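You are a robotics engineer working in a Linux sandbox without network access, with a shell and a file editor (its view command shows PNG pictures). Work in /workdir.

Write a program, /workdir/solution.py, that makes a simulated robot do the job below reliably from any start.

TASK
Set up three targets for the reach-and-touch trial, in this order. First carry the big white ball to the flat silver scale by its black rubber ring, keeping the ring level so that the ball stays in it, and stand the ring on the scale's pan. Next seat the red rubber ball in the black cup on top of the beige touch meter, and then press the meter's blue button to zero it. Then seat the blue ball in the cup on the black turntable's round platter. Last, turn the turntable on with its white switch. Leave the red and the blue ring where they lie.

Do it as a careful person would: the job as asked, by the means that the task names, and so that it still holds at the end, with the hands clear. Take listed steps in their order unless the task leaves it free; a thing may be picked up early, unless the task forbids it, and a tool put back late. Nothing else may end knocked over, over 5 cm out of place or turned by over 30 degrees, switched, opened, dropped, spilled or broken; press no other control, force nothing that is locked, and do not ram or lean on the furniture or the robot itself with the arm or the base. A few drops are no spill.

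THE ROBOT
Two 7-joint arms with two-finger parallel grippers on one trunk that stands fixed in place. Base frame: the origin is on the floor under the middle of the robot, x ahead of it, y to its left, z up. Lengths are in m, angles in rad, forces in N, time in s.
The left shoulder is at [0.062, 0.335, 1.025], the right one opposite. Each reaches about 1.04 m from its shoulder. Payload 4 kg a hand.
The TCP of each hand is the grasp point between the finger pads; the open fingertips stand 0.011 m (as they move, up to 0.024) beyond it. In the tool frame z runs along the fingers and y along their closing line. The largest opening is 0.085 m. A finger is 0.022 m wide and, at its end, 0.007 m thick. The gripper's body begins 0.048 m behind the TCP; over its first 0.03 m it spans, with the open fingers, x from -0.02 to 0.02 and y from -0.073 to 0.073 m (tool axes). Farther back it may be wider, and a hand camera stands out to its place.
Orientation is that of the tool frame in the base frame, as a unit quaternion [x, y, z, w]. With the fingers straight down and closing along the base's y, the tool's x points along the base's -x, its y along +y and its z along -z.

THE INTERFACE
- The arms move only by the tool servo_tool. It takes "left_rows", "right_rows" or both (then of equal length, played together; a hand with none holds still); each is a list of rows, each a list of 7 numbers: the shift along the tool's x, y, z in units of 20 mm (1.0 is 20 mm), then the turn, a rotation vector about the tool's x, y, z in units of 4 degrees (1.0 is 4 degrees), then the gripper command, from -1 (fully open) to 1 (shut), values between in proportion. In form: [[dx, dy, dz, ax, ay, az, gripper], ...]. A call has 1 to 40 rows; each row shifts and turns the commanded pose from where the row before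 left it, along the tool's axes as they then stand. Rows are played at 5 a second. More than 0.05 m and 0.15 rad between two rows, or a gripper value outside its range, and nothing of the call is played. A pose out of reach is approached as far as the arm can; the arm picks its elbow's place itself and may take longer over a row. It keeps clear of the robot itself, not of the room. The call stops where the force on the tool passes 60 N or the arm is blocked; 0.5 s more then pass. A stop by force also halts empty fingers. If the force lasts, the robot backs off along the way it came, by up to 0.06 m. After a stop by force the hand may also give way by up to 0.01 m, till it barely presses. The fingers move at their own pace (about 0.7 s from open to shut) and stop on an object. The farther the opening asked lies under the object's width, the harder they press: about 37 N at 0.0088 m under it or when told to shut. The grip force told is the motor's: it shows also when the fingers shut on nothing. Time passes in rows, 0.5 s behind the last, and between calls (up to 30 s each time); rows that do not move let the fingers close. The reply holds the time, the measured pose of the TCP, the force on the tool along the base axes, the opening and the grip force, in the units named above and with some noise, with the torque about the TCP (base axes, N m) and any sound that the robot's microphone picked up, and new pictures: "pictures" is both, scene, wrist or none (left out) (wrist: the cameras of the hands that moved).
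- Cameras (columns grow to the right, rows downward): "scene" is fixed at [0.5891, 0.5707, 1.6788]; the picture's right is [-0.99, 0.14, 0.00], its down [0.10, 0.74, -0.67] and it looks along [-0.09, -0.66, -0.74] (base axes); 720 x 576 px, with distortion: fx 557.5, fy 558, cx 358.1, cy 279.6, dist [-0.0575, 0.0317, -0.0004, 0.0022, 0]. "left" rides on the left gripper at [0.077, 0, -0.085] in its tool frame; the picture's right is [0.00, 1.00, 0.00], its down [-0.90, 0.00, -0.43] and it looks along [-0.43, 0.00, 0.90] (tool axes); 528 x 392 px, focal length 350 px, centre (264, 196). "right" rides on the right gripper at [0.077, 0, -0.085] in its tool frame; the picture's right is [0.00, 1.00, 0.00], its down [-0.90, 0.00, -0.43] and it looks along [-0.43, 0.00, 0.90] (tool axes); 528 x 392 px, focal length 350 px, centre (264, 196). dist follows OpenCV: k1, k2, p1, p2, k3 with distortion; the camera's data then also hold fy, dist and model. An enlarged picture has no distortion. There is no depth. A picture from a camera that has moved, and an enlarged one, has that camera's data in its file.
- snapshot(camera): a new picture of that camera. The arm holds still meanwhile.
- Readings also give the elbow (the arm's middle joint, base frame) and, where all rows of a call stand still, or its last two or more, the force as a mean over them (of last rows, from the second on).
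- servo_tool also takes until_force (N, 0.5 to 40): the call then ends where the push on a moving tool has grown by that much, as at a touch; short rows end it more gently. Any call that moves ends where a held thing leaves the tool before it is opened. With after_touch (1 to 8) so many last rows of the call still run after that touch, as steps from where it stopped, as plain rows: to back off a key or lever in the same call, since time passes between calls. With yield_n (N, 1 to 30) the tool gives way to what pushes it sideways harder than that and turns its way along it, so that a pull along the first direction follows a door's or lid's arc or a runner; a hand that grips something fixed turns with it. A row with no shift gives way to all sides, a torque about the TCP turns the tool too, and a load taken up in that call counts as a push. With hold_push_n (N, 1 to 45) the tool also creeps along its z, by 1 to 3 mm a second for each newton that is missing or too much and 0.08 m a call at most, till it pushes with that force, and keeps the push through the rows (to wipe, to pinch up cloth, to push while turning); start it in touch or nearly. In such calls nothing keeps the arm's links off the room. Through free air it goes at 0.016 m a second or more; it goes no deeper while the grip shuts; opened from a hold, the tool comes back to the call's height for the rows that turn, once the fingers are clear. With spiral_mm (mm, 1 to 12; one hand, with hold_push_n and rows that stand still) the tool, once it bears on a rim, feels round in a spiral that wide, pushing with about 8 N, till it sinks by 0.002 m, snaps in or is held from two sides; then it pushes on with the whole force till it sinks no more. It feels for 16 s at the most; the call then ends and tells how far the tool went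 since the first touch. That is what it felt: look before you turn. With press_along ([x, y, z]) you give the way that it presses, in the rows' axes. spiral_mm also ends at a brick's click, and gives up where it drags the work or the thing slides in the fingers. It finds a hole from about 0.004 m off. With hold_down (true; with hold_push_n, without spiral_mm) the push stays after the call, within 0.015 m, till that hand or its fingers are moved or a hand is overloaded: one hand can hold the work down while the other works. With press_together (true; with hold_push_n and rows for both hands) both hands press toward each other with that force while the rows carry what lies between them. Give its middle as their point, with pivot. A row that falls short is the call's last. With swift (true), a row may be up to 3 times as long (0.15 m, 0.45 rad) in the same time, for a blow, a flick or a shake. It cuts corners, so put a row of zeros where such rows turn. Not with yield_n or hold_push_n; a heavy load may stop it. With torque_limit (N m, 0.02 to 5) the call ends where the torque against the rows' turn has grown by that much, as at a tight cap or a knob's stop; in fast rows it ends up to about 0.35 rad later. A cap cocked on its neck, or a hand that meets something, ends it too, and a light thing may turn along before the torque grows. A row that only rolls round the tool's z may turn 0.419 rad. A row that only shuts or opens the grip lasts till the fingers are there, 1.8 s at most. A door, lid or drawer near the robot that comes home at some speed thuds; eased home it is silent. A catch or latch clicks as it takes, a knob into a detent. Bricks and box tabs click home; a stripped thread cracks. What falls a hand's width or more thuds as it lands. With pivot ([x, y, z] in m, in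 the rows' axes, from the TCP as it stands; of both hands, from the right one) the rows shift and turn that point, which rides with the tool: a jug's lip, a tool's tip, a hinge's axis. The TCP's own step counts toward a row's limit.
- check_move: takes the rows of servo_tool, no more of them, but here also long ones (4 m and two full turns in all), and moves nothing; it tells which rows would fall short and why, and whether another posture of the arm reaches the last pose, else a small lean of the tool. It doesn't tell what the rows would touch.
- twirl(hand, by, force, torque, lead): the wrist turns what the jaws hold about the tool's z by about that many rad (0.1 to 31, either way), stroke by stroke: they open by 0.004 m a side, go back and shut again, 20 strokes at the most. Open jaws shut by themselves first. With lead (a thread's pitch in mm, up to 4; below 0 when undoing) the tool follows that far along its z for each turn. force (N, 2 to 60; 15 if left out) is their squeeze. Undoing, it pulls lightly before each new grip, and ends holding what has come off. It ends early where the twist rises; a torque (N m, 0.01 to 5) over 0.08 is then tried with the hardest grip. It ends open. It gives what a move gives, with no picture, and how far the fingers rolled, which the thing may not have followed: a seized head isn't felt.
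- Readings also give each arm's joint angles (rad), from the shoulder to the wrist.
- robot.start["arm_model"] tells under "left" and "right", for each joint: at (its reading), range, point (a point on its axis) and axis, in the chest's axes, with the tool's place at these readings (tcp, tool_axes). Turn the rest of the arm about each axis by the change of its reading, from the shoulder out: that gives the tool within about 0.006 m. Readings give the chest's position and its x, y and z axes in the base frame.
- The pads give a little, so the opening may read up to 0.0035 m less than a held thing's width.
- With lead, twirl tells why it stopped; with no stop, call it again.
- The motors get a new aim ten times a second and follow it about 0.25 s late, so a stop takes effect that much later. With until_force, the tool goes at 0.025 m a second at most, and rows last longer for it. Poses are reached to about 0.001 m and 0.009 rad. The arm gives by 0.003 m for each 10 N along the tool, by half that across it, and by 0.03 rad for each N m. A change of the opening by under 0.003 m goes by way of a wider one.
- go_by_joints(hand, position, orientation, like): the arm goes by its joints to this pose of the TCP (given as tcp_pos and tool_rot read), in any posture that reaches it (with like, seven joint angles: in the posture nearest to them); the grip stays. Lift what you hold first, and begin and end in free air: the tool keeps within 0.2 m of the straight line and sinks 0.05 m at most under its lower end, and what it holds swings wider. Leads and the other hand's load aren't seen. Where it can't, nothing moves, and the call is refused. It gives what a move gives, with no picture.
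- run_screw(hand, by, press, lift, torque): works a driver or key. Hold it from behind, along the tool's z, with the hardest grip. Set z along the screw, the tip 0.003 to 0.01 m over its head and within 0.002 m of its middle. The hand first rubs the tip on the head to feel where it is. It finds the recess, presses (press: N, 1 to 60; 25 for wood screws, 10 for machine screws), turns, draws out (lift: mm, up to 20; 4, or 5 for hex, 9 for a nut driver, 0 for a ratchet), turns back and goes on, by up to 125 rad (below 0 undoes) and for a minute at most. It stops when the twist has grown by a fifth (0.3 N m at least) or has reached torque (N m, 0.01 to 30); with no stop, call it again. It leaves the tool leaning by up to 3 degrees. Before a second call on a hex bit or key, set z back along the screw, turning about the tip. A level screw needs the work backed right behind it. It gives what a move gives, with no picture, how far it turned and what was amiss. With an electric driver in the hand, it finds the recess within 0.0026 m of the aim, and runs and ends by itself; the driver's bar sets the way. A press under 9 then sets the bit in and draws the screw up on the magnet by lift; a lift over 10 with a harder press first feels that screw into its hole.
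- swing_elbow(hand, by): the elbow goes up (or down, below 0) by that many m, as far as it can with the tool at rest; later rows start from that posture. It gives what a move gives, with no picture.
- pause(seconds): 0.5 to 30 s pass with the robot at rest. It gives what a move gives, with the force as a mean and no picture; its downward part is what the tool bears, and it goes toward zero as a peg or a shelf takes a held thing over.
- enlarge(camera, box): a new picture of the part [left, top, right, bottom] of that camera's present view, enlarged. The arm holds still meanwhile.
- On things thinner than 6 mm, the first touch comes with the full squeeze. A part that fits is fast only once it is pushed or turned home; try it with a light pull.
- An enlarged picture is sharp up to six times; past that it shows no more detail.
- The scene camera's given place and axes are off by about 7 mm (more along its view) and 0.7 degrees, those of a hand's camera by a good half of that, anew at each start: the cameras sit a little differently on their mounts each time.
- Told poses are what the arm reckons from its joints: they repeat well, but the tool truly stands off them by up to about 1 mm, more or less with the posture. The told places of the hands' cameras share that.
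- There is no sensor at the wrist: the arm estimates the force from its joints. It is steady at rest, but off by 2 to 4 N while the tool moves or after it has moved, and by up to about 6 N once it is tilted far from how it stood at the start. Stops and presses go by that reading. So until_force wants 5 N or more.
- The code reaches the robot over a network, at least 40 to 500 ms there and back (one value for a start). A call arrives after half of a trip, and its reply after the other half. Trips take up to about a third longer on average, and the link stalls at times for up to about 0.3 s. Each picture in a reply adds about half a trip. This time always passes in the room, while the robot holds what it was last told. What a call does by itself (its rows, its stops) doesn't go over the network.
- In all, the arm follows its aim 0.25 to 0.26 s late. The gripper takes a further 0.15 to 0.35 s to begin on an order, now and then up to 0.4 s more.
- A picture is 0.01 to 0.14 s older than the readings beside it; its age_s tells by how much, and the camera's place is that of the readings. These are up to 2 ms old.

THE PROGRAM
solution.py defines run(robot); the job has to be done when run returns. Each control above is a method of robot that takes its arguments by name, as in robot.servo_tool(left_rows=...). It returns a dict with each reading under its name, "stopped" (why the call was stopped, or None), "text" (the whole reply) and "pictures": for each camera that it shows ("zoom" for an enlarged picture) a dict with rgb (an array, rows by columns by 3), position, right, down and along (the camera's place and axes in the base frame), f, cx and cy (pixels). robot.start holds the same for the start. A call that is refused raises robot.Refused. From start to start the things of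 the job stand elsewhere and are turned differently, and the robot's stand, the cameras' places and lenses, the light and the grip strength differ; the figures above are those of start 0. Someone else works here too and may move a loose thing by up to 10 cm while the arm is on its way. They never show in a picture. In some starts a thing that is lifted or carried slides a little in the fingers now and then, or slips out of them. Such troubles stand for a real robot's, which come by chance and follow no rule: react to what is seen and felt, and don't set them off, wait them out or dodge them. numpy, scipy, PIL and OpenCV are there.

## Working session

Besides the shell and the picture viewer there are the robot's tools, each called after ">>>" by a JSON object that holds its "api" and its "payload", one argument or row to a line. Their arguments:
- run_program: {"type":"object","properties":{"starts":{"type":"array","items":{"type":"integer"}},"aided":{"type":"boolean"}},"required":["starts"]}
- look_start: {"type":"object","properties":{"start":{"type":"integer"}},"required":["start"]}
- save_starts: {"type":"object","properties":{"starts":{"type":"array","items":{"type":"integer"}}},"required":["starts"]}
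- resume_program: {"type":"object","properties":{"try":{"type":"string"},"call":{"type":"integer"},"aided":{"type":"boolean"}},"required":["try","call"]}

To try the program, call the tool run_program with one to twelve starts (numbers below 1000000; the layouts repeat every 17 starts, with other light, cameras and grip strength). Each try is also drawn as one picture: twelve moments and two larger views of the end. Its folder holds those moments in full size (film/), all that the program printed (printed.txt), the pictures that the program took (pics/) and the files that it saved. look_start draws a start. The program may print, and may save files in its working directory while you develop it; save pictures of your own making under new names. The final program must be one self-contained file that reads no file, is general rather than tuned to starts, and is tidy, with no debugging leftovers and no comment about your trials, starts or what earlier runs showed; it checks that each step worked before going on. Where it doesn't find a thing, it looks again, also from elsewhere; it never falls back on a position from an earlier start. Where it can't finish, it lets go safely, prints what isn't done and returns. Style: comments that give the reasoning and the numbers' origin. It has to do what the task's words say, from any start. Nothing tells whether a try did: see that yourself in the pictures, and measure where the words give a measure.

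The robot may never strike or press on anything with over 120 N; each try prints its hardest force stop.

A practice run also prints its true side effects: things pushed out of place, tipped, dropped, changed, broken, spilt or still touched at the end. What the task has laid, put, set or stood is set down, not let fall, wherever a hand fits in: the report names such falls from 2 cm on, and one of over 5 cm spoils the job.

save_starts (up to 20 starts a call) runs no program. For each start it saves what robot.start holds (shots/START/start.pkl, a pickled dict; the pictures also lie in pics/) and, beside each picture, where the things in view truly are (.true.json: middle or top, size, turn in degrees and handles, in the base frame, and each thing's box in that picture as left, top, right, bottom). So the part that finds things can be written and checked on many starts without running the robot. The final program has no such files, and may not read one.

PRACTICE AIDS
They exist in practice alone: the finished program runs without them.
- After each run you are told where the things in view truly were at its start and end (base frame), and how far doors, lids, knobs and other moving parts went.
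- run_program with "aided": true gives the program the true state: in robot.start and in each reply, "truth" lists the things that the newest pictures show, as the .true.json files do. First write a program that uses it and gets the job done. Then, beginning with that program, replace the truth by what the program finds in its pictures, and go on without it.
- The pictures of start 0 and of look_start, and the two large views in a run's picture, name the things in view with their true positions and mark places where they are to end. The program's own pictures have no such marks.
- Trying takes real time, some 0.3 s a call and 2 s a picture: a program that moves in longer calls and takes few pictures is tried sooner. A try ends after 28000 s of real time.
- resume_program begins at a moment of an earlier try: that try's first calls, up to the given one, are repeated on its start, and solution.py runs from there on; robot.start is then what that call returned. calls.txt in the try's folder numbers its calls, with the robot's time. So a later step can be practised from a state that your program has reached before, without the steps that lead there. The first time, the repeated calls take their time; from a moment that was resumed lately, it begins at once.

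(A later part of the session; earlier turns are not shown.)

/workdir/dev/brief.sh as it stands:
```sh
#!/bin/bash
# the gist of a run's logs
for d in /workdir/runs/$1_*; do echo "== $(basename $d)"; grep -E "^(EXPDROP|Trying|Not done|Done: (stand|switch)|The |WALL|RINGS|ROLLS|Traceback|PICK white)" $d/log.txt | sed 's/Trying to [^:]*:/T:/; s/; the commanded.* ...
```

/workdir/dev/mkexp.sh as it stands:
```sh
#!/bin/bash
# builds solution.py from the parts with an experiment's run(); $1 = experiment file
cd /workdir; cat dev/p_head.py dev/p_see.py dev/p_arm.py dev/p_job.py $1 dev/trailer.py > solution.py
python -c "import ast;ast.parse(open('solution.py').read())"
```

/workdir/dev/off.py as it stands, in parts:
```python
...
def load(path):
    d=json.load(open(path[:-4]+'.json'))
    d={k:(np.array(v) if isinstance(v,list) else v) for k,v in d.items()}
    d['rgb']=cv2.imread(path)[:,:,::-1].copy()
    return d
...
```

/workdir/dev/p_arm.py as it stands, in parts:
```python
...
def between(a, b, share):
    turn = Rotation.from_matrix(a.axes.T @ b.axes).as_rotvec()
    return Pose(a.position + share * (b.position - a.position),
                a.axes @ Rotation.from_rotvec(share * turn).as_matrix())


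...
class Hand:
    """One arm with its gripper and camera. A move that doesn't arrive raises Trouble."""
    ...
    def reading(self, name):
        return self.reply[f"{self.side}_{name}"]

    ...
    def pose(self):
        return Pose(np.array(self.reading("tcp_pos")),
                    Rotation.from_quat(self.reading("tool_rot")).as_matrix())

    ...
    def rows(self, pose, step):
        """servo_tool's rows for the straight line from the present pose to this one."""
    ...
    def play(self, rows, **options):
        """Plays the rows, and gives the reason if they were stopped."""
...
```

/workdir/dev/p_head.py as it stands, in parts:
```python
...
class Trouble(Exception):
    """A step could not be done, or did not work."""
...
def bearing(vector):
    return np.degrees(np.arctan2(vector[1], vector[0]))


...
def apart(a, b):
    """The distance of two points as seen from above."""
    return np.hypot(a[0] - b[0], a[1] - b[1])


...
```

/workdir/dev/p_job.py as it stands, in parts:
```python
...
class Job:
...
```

>>> {"api": "run_program", "payload": {
  "starts": [220,222,138,101,221,148],
  "aided": true
}}

```text
start 220: the program ran to its end; ended at 252 s after 118 calls; force stops 0; side effects: none; picture: runs/057_start220/film.png
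truly, at the start (base frame, m): rubber ball ring middle [0.71, -0.27, 0.857], turned -90.0 degrees; bench scale pan top [0.488, -0.083, 0.868], turned -90.0 degrees; red ball middle [0.52, -0.23, 0.88], turned -90.0 degrees; touch meter seat top [0.76, -0.02, 0.917], turned -90.0 degrees; zero button middle [0.629, -0.065, 0.909], slid to -0.0 (shut 0.0, open 0.004); blue ball middle [0.48, 0.23, 0.878], turned -90.0 degrees; turntable cup top [0.775, 0.195, 0.914], turned -90.0 degrees; turntable switch middle [0.622, 0.32, 0.905], turned to -25.0 degrees (shut -25.0, open 25.0); rubber ball ring middle [0.48, 0.23, 0.857], turned -90.0 degrees; speed dial middle [0.628, 0.17, 0.91], turned to -50.0 degrees (shut -50.0, open 50.0); touch meter switch middle [0.633, 0.028, 0.91], turned to 25.0 degrees (shut -25.0, open 25.0)
truly, at the end (base frame, m): rubber ball ring middle [0.485, -0.082, 0.875], turned -105.0 degrees; red ball middle [0.758, -0.021, 0.947], turned -108.0 degrees; touch meter seat top [0.76, -0.02, 0.917], turned -90.0 degrees; zero button middle [0.629, -0.065, 0.909], slid to -0.0 (shut 0.0, open 0.004); blue ball middle [0.819, 0.25, 0.941], turned 16.0 degrees; turntable cup top [0.819, 0.249, 0.914], turned 12.0 degrees; turntable switch middle [0.632, 0.32, 0.905], turned to 25.0 degrees (shut -25.0, open 25.0); touch probe middle [0.46, 0.426, 0.86], turned -90.0 degrees; reset button middle [0.73, 0.435, 0.899], slid to -0.0 (shut 0.0, open 0.004); rubber ball ring middle [0.52, -0.23, 0.857], turned -90.0 degrees; rubber ball ring middle [0.48, 0.23, 0.857], turned -90.0 degrees; speed dial middle [0.628, 0.17, 0.91], turned to -50.0 degrees (shut -50.0, open 50.0); turntable platter middle [0.783, 0.241, 0.906], turned to 821.9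 degrees (shut 0.0, open 360.0); white ball middle [0.485, -0.082, 0.92], turned -106.0 degrees
truly, parts that move: zero button slides from 0 (shut) to 4 (open) mm: -0 at the start, -0 to 4 on the way, -0 at the end; turntable switch turns from -25 (shut) to 25 (open) degrees: -25 at the start, -25 to 25 on the way, 25 at the end; speed dial turns from -50 (shut) to 50 (open) degrees: -50 at the start, -50 to -50 on the way, -50 at the end; touch meter switch turns from -25 (shut) to 25 (open) degrees: 25 at the start, 25 to 25 on the way, 25 at the end; turntable platter turns from 0 (shut) to 360 (open) degrees: 0 at the start, -0.1 to 821.9 on the way, 821.9 at the end; touch meter cup slides from -1 (shut) to 6 (open) mm: 0 at the start, 0 to 2.2 on the way, 0.8 at the end; reset button slides from 0 (shut) to 4 (open) mm: -0 at the start, -0 to -0 on the way, -0 at the end; bench scale tare button slides from 0 (shut) to 2 (open) mm: -0 at the start, -0 to -0 on the way, -0 at the end

start 222: the program ran to its end; ended at 274 s after 120 calls; force stops 0; side effects: none; picture: runs/057_start222/film.png
truly, at the start (base frame, m): rubber ball ring middle [0.71, -0.27, 0.857], turned -90.0 degrees; bench scale pan top [0.488, 0.068, 0.868], turned -90.0 degrees; red ball middle [0.52, -0.23, 0.88], turned -90.0 degrees; touch meter seat top [0.76, -0.02, 0.917], turned -90.0 degrees; zero button middle [0.629, -0.065, 0.909], slid to -0.0 (shut 0.0, open 0.004); blue ball middle [0.48, 0.23, 0.878], turned -90.0 degrees; turntable cup top [0.775, 0.195, 0.914], turned -90.0 degrees; turntable switch middle [0.622, 0.32, 0.905], turned to -25.0 degrees (shut -25.0, open 25.0); rubber ball ring middle [0.48, 0.23, 0.857], turned -90.0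 degrees; speed dial middle [0.628, 0.17, 0.91], turned to -50.0 degrees (shut -50.0, open 50.0); bench scale middle [0.47, 0.068, 0.859], turned -90.0 degrees; bench scale tare button middle [0.384, 0.013, 0.869], slid to -0.0 (shut 0.0, open 0.002); touch meter switch middle [0.633, 0.028, 0.91], turned to 25.0 degrees (shut -25.0, open 25.0); rubber ball ring middle [0.52, -0.23, 0.857], turned -90.0 degrees; turntable platter middle [0.775, 0.232, 0.906], turned to 0.0 degrees (shut 0.0, open 360.0)
truly, at the end (base frame, m): rubber ball ring middle [0.491, 0.068, 0.875], turned -96.0 degrees; red ball middle [0.76, -0.02, 0.947], turned -79.0 degrees; touch meter seat top [0.76, -0.02, 0.917], turned -90.0 degrees; zero button middle [0.629, -0.065, 0.909], slid to -0.0 (shut 0.0, open 0.004); blue ball middle [0.785, 0.283, 0.941], turned 82.0 degrees; turntable cup top [0.784, 0.284, 0.914], turned 79.0 degrees; turntable switch middle [0.632, 0.32, 0.905], turned to 25.0 degrees (shut -25.0, open 25.0); roll timer switch middle [0.723, 0.505, 0.9], turned to -25.0 degrees (shut -25.0, open 25.0); reset button middle [0.73, 0.435, 0.899], slid to -0.0 (shut 0.0, open 0.004); touch probe middle [0.46, 0.577, 0.86], turned -90.0 degrees; rubber ball ring middle [0.52, -0.23, 0.857], turned -90.0 degrees; rubber ball ring middle [0.48, 0.23, 0.857], turned -90.0 degrees; speed dial middle [0.628, 0.17, 0.91], turned to -50.0 degrees (shut -50.0, open 50.0); turntable platter middle [0.777, 0.247, 0.906], turned to 888.7 degrees (shut 0.0, open 360.0); white ball middle [0.491, 0.068, 0.92], turned -102.0 degrees
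truly, parts that move: zero button slides from 0 (shut) to 4 (open) mm: -0 at the start, -0 to 4 on the way, -0 at the end; turntable switch turns from -25 (shut) to 25 (open) degrees: -25 at the start, -25 to 25 on the way, 25 at the end; speed dial turns from -50 (shut) to 50 (open) degrees: -50 at the start, -50 to -50 on the way, -50 at the end; bench scale tare button slides from 0 (shut) to 2 (open) mm: -0 at the start, -0 to -0 on the way, -0 at the end; touch meter switch turns from -25 (shut) to 25 (open) degrees: 25 at the start, 25 to 25 on the way, 25 at the end; turntable platter turns from 0 (shut) to 360 (open) degrees: 0 at the start, 0 to 888.7 on the way, 888.7 at the end; touch meter cup slides from -1 (shut) to 6 (open) mm: 0 at the start, 0 to 2.4 on the way, 0.8 at the end; reset button slides from 0 (shut) to 4 (open) mm: -0 at the start, -0 to -0 on the way, -0 at the end

start 138: the program ran to its end; ended at 250 s after 118 calls; force stops 0; side effects: none; picture: runs/057_start138/film.png
truly, at the start (base frame, m): rubber ball ring middle [0.66, -0.37, 0.857], turned -90.0 degrees; bench scale pan top [0.438, -0.075, 0.868], turned -90.0 degrees; red ball middle [0.47, -0.33, 0.88], turned -90.0 degrees; touch meter seat top [0.71, -0.12, 0.917], turned -90.0 degrees; zero button middle [0.579, -0.165, 0.909], slid to -0.0 (shut 0.0, open 0.004); blue ball middle [0.43, 0.13, 0.878], turned -90.0 degrees; turntable cup top [0.725, 0.095, 0.914], turned -90.0 degrees; turntable switch middle [0.572, 0.22, 0.905], turned to -25.0 degrees (shut -25.0, open 25.0); rubber ball ring middle [0.43, 0.13, 0.857], turned -90.0 degrees; bench scale tare button middle [0.334, -0.13, 0.869], slid to -0.0 (shut 0.0, open 0.002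); speed dial middle [0.578, 0.07, 0.91], turned to -50.0 degrees (shut -50.0, open 50.0); bench scale middle [0.42, -0.075, 0.859], turned -90.0 degrees; rubber ball ring middle [0.47, -0.33, 0.857], turned -90.0 degrees; touch meter switch middle [0.583, -0.072, 0.91], turned to 25.0 degrees (shut -25.0, open 25.0)
truly, at the end (base frame, m): rubber ball ring middle [0.439, -0.074, 0.875], turned -86.0 degrees; red ball middle [0.71, -0.12, 0.947], turned -42.0 degrees; touch meter seat top [0.71, -0.12, 0.917], turned -90.0 degrees; zero button middle [0.579, -0.165, 0.909], slid to -0.0 (shut 0.0, open 0.004); blue ball middle [0.763, 0.163, 0.941], turned 57.0 degrees; turntable cup top [0.763, 0.164, 0.914], turned 32.0 degrees; turntable switch middle [0.582, 0.22, 0.905], turned to 25.0 degrees (shut -25.0, open 25.0); roll timer switch middle [0.673, 0.405, 0.9], turned to -25.0 degrees (shut -25.0, open 25.0); reset button middle [0.68, 0.335, 0.899], slid to -0.0 (shut 0.0, open 0.004); touch probe middle [0.41, 0.434, 0.86], turned -90.0 degrees; rubber ball ring middle [0.47, -0.33, 0.857], turned -90.0 degrees; turntable platter middle [0.732, 0.144, 0.906], turned to 842.1 degrees (shut 0.0, open 360.0); touch meter cup middle [0.71, -0.12, 0.919], slid to 0.0008 (shut -0.001, open 0.006); touch meter switch middle [0.583, -0.072, 0.91], turned to 25.0 degrees (shut -25.0, open 25.0)
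truly, parts that move: zero button slides from 0 (shut) to 4 (open) mm: -0 at the start, -0 to 3.6 on the way, -0 at the end; turntable switch turns from -25 (shut) to 25 (open) degrees: -25 at the start, -25 to 25 on the way, 25 at the end; bench scale tare button slides from 0 (shut) to 2 (open) mm: -0 at the start, -0 to -0 on the way, -0 at the end; speed dial turns from -50 (shut) to 50 (open) degrees: -50 at the start, -50 to -50 on the way, -50 at the end; touch meter switch turns from -25 (shut) to 25 (open) degrees: 25 at the start, 25 to 25 on the way, 25 at the end; turntable platter turns from 0 (shut) to 360 (open) degrees: 0 at the start, -0.3 to 842.1 on the way, 842.1 at the end; touch meter cup slides from -1 (shut) to 6 (open) mm: 0 at the start, 0 to 1.9 on the way, 0.8 at the end; reset button slides from 0 (shut) to 4 (open) mm: -0 at the start, -0 to -0 on the way, -0 at the end

start 101: the program ran to its end; ended at 232 s after 120 calls; force stops 0; side effects: none; picture: runs/057_start101/film.png
truly, at the start (base frame, m): rubber ball ring middle [0.71, -0.27, 0.857], turned -90.0 degrees; bench scale pan top [0.488, -0.083, 0.868], turned -90.0 degrees; red ball middle [0.52, -0.23, 0.88], turned -90.0 degrees; touch meter seat top [0.76, -0.02, 0.917], turned -90.0 degrees; zero button middle [0.629, -0.065, 0.909], slid to -0.0 (shut 0.0, open 0.004); blue ball middle [0.48, 0.23, 0.878], turned -90.0 degrees; turntable cup top [0.775, 0.195, 0.914], turned -90.0 degrees; turntable switch middle [0.622, 0.32, 0.905], turned to -25.0 degrees (shut -25.0, open 25.0); rubber ball ring middle [0.48, 0.23, 0.857], turned -90.0 degrees; speed dial middle [0.628, 0.17, 0.91], turned to -50.0 degrees (shut -50.0, open 50.0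); touch meter switch middle [0.633, 0.028, 0.91], turned to 25.0 degrees (shut -25.0, open 25.0); bench scale middle [0.47, -0.083, 0.859], turned -90.0 degrees
truly, at the end (base frame, m): rubber ball ring middle [0.488, -0.082, 0.875], turned -105.0 degrees; red ball middle [0.76, -0.021, 0.947], turned -109.0 degrees; touch meter seat top [0.76, -0.02, 0.917], turned -90.0 degrees; zero button middle [0.629, -0.065, 0.909], slid to -0.0 (shut 0.0, open 0.004); blue ball middle [0.795, 0.199, 0.941], turned -58.0 degrees; turntable cup top [0.796, 0.2, 0.914], turned -62.0 degrees; turntable switch middle [0.632, 0.32, 0.905], turned to 25.0 degrees (shut -25.0, open 25.0); touch probe middle [0.46, 0.426, 0.86], turned -90.0 degrees; roll timer switch middle [0.723, 0.505, 0.9], turned to -25.0 degrees (shut -25.0, open 25.0); reset button middle [0.73, 0.435, 0.899], slid to -0.0 (shut 0.0, open 0.004); rubber ball ring middle [0.52, -0.23, 0.857], turned -90.0 degrees; rubber ball ring middle [0.48, 0.23, 0.857], turned -90.0 degrees; speed dial middle [0.628, 0.17, 0.91], turned to -50.0 degrees (shut -50.0, open 50.0); turntable platter middle [0.779, 0.233, 0.906], turned to 748.4 degrees (shut 0.0, open 360.0); white ball middle [0.488, -0.082, 0.92], turned -105.0 degrees
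truly, parts that move: zero button slides from 0 (shut) to 4 (open) mm: -0 at the start, -0 to 4 on the way, -0 at the end; turntable switch turns from -25 (shut) to 25 (open) degrees: -25 at the start, -25 to 25 on the way, 25 at the end; speed dial turns from -50 (shut) to 50 (open) degrees: -50 at the start, -50 to -50 on the way, -50 at the end; touch meter switch turns from -25 (shut) to 25 (open) degrees: 25 at the start, 25 to 25 on the way, 25 at the end; turntable platter turns from 0 (shut) to 360 (open) degrees: 0 at the start, -1 to 748.4 on the way, 748.4 at the end; touch meter cup slides from -1 (shut) to 6 (open) mm: 0 at the start, 0 to 1.4 on the way, 0.8 at the end; reset button slides from 0 (shut) to 4 (open) mm: -0 at the start, -0 to -0 on the way, -0 at the end; bench scale tare button slides from 0 (shut) to 2 (open) mm: -0 at the start, -0 to -0 on the way, -0 at the end

start 221: the program ran to its end; ended at 285 s after 117 calls; force stops 0; side effects: none; picture: runs/057_start221/film.png
truly, at the start (base frame, m): rubber ball ring middle [0.76, -0.32, 0.857], turned -90.0 degrees; bench scale pan top [0.538, -0.103, 0.868], turned -90.0 degrees; red ball middle [0.57, -0.28, 0.88], turned -90.0 degrees; touch meter seat top [0.81, -0.07, 0.917], turned -90.0 degrees; zero button middle [0.679, -0.115, 0.909], slid to -0.0 (shut 0.0, open 0.004); blue ball middle [0.53, 0.18, 0.878], turned -90.0 degrees; turntable cup top [0.825, 0.145, 0.914], turned -90.0 degrees; turntable switch middle [0.672, 0.27, 0.905], turned to -25.0 degrees (shut -25.0, open 25.0); rubber ball ring middle [0.53, 0.18, 0.857], turned -90.0 degrees; bench scale tare button middle [0.434, -0.158, 0.869], slid to -0.0 (shut 0.0, open 0.002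); speed dial middle [0.678, 0.12, 0.91], turned to -50.0 degrees (shut -50.0, open 50.0); touch probe middle [0.51, 0.406, 0.86], turned -90.0 degrees; bench scale middle [0.52, -0.103, 0.859], turned -90.0 degrees; touch meter switch middle [0.683, -0.022, 0.91], turned to 25.0 degrees (shut -25.0, open 25.0); rubber ball ring middle [0.57, -0.28, 0.857], turned -90.0 degrees
truly, at the end (base frame, m): rubber ball ring middle [0.537, -0.102, 0.875], turned -95.0 degrees; red ball middle [0.81, -0.07, 0.947], turned -77.0 degrees; touch meter seat top [0.81, -0.07, 0.917], turned -90.0 degrees; zero button middle [0.679, -0.115, 0.909], slid to -0.0 (shut 0.0, open 0.004); blue ball middle [0.851, 0.151, 0.941], turned -60.0 degrees; turntable cup top [0.845, 0.15, 0.914], turned -63.0 degrees; turntable switch middle [0.682, 0.27, 0.905], turned to 25.0 degrees (shut -25.0, open 25.0); touch probe middle [0.51, 0.406, 0.86], turned -90.0 degrees; rubber ball ring middle [0.57, -0.28, 0.857], turned -90.0 degrees; reset button middle [0.78, 0.385, 0.899], slid to -0.0 (shut 0.0, open 0.004); rubber ball ring middle [0.53, 0.18, 0.857], turned -90.0 degrees; white ball middle [0.537, -0.102, 0.92], turned -90.0 degrees; bench scale tare button middle [0.434, -0.158, 0.869], slid to -0.0 (shut 0.0, open 0.002); speed dial middle [0.678, 0.12, 0.91], turned to -50.0 degrees (shut -50.0, open 50.0)
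truly, parts that move: zero button slides from 0 (shut) to 4 (open) mm: -0 at the start, -0 to 4 on the way, -0 at the end; turntable switch turns from -25 (shut) to 25 (open) degrees: -25 at the start, -25 to 25 on the way, 25 at the end; bench scale tare button slides from 0 (shut) to 2 (open) mm: -0 at the start, -0 to -0 on the way, -0 at the end; speed dial turns from -50 (shut) to 50 (open) degrees: -50 at the start, -50 to -50 on the way, -50 at the end; touch meter switch turns from -25 (shut) to 25 (open) degrees: 25 at the start, 25 to 25 on the way, 25 at the end; turntable platter turns from 0 (shut) to 360 (open) degrees: 0 at the start, 0 to 851.5 on the way, 851.5 at the end; touch meter cup slides from -1 (shut) to 6 (open) mm: 0 at the start, 0 to 2.4 on the way, 0.8 at the end; reset button slides from 0 (shut) to 4 (open) mm: -0 at the start, -0 to -0 on the way, -0 at the end

start 148: the program ran to its end; ended at 259 s after 118 calls; force stops 0; side effects: none; picture: runs/057_start148/film.png
truly, at the start (base frame, m): rubber ball ring middle [0.76, -0.27, 0.857], turned -90.0 degrees; bench scale pan top [0.538, 0.016, 0.868], turned -90.0 degrees; red ball middle [0.57, -0.23, 0.88], turned -90.0 degrees; touch meter seat top [0.81, -0.02, 0.917], turned -90.0 degrees; zero button middle [0.679, -0.065, 0.909], slid to -0.0 (shut 0.0, open 0.004); blue ball middle [0.53, 0.23, 0.878], turned -90.0 degrees; turntable cup top [0.825, 0.195, 0.914], turned -90.0 degrees; turntable switch middle [0.672, 0.32, 0.905], turned to -25.0 degrees (shut -25.0, open 25.0); rubber ball ring middle [0.53, 0.23, 0.857], turned -90.0 degrees; bench scale middle [0.52, 0.016, 0.859], turned -90.0 degrees; speed dial middle [0.678,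 0.17, 0.91], turned to -50.0 degrees (shut -50.0, open 50.0); bench scale tare button middle [0.434, -0.039, 0.869], slid to -0.0 (shut 0.0, open 0.002); touch meter switch middle [0.683, 0.028, 0.91], turned to 25.0 degrees (shut -25.0, open 25.0)
truly, at the end (base frame, m): rubber ball ring middle [0.541, 0.013, 0.875], turned -96.0 degrees; red ball middle [0.811, -0.019, 0.947], turned -78.0 degrees; touch meter seat top [0.81, -0.02, 0.917], turned -90.0 degrees; zero button middle [0.679, -0.065, 0.909], slid to -0.0 (shut 0.0, open 0.004); blue ball middle [0.818, 0.286, 0.941], turned 95.0 degrees; turntable cup top [0.823, 0.285, 0.914], turned 93.0 degrees; turntable switch middle [0.682, 0.32, 0.905], turned to 25.0 degrees (shut -25.0, open 25.0); touch probe middle [0.51, 0.525, 0.86], turned -90.0 degrees; reset button middle [0.78, 0.435, 0.899], slid to -0.0 (shut 0.0, open 0.004); rubber ball ring middle [0.53, 0.23, 0.857], turned -90.0 degrees; rubber ball ring middle [0.57, -0.23, 0.857], turned -90.0 degrees; speed dial middle [0.678, 0.17, 0.91], turned to -50.0 degrees (shut -50.0, open 50.0); turntable platter middle [0.825, 0.248, 0.906], turned to 903.0 degrees (shut 0.0, open 360.0)
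truly, parts that move: zero button slides from 0 (shut) to 4 (open) mm: -0 at the start, -0 to 4 on the way, -0 at the end; turntable switch turns from -25 (shut) to 25 (open) degrees: -25 at the start, -25 to 25 on the way, 25 at the end; speed dial turns from -50 (shut) to 50 (open) degrees: -50 at the start, -50 to -50 on the way, -50 at the end; bench scale tare button slides from 0 (shut) to 2 (open) mm: -0 at the start, -0 to -0 on the way, -0 at the end; touch meter switch turns from -25 (shut) to 25 (open) degrees: 25 at the start, 25 to 25 on the way, 25 at the end; turntable platter turns from 0 (shut) to 360 (open) degrees: 0 at the start, 0 to 903 on the way, 903 at the end; touch meter cup slides from -1 (shut) to 6 (open) mm: 0 at the start, 0 to 2.4 on the way, 0.8 at the end; reset button slides from 0 (shut) to 4 (open) mm: -0 at the start, -0 to -0 on the way, -0 at the end
```

```bash
cd /workdir && dev/brief.sh 057
```

```text
== 057_start101
Done: stand the white ball's ring on the scale
Done: switch the turntable on
== 057_start138
Done: stand the white ball's ring on the scale
Done: switch the turntable on
== 057_start148
Done: stand the white ball's ring on the scale
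Done: switch the turntable on
== 057_start220
Done: stand the white ball's ring on the scale
Done: switch the turntable on
== 057_start221
Done: stand the white ball's ring on the scale
Done: switch the turntable on
== 057_start222
Done: stand the white ball's ring on the scale
Done: switch the turntable on
```

```bash
cd /workdir && cat > dev/x24.py <<'E'

# practice only: lets the ring go once on its way, to exercise the recovery; ends after the first step
_carry, _move = Job.carry, Hand.move
DROPPED = set()
def carry(self, hand, goal, **options):
    name = hand.load.name
    if name in DROPPED or name != 'white': return _carry(self, hand, goal, **options)
    DROPPED.add(name)
    rng = np.random.default_rng(int(self.robot.start['pictures']['scene']['rgb'].sum()))
    share = max(0.0, rng.uniform(LO, HI))
    def move(pose, step=0.03, **o):
        if apart(pose.position, hand.pose.position) < 0.02: return _move(hand, pose, step, **o)
        _move(hand, between(hand.pose, pose, share), step, **o)
        hand.opening = hand.reading('width') + 0.002
        print('EXPDROP', name, round(share, 2), hand.pose.position, round(bearing(hand.pose.axes[:, 2])))
        hand.play(hand.rows(between(hand.pose, pose, 0.05), 0.003), **o)
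        hand.reply = self.robot.pause(seconds=1)
        raise Trouble('practice drop')
    hand.move = move
    try: _carry(self, hand, goal, **options)
    finally: del hand.move
Job.carry = carry
for _n in ('seat_red_ball', 'zero_meter', 'seat_blue_ball', 'switch_on'): setattr(Job, _n, lambda self: None)
LO, HI = -0.2, 0.45
E
dev/mkexp.sh dev/x24.py
```

```text
(no output)
```

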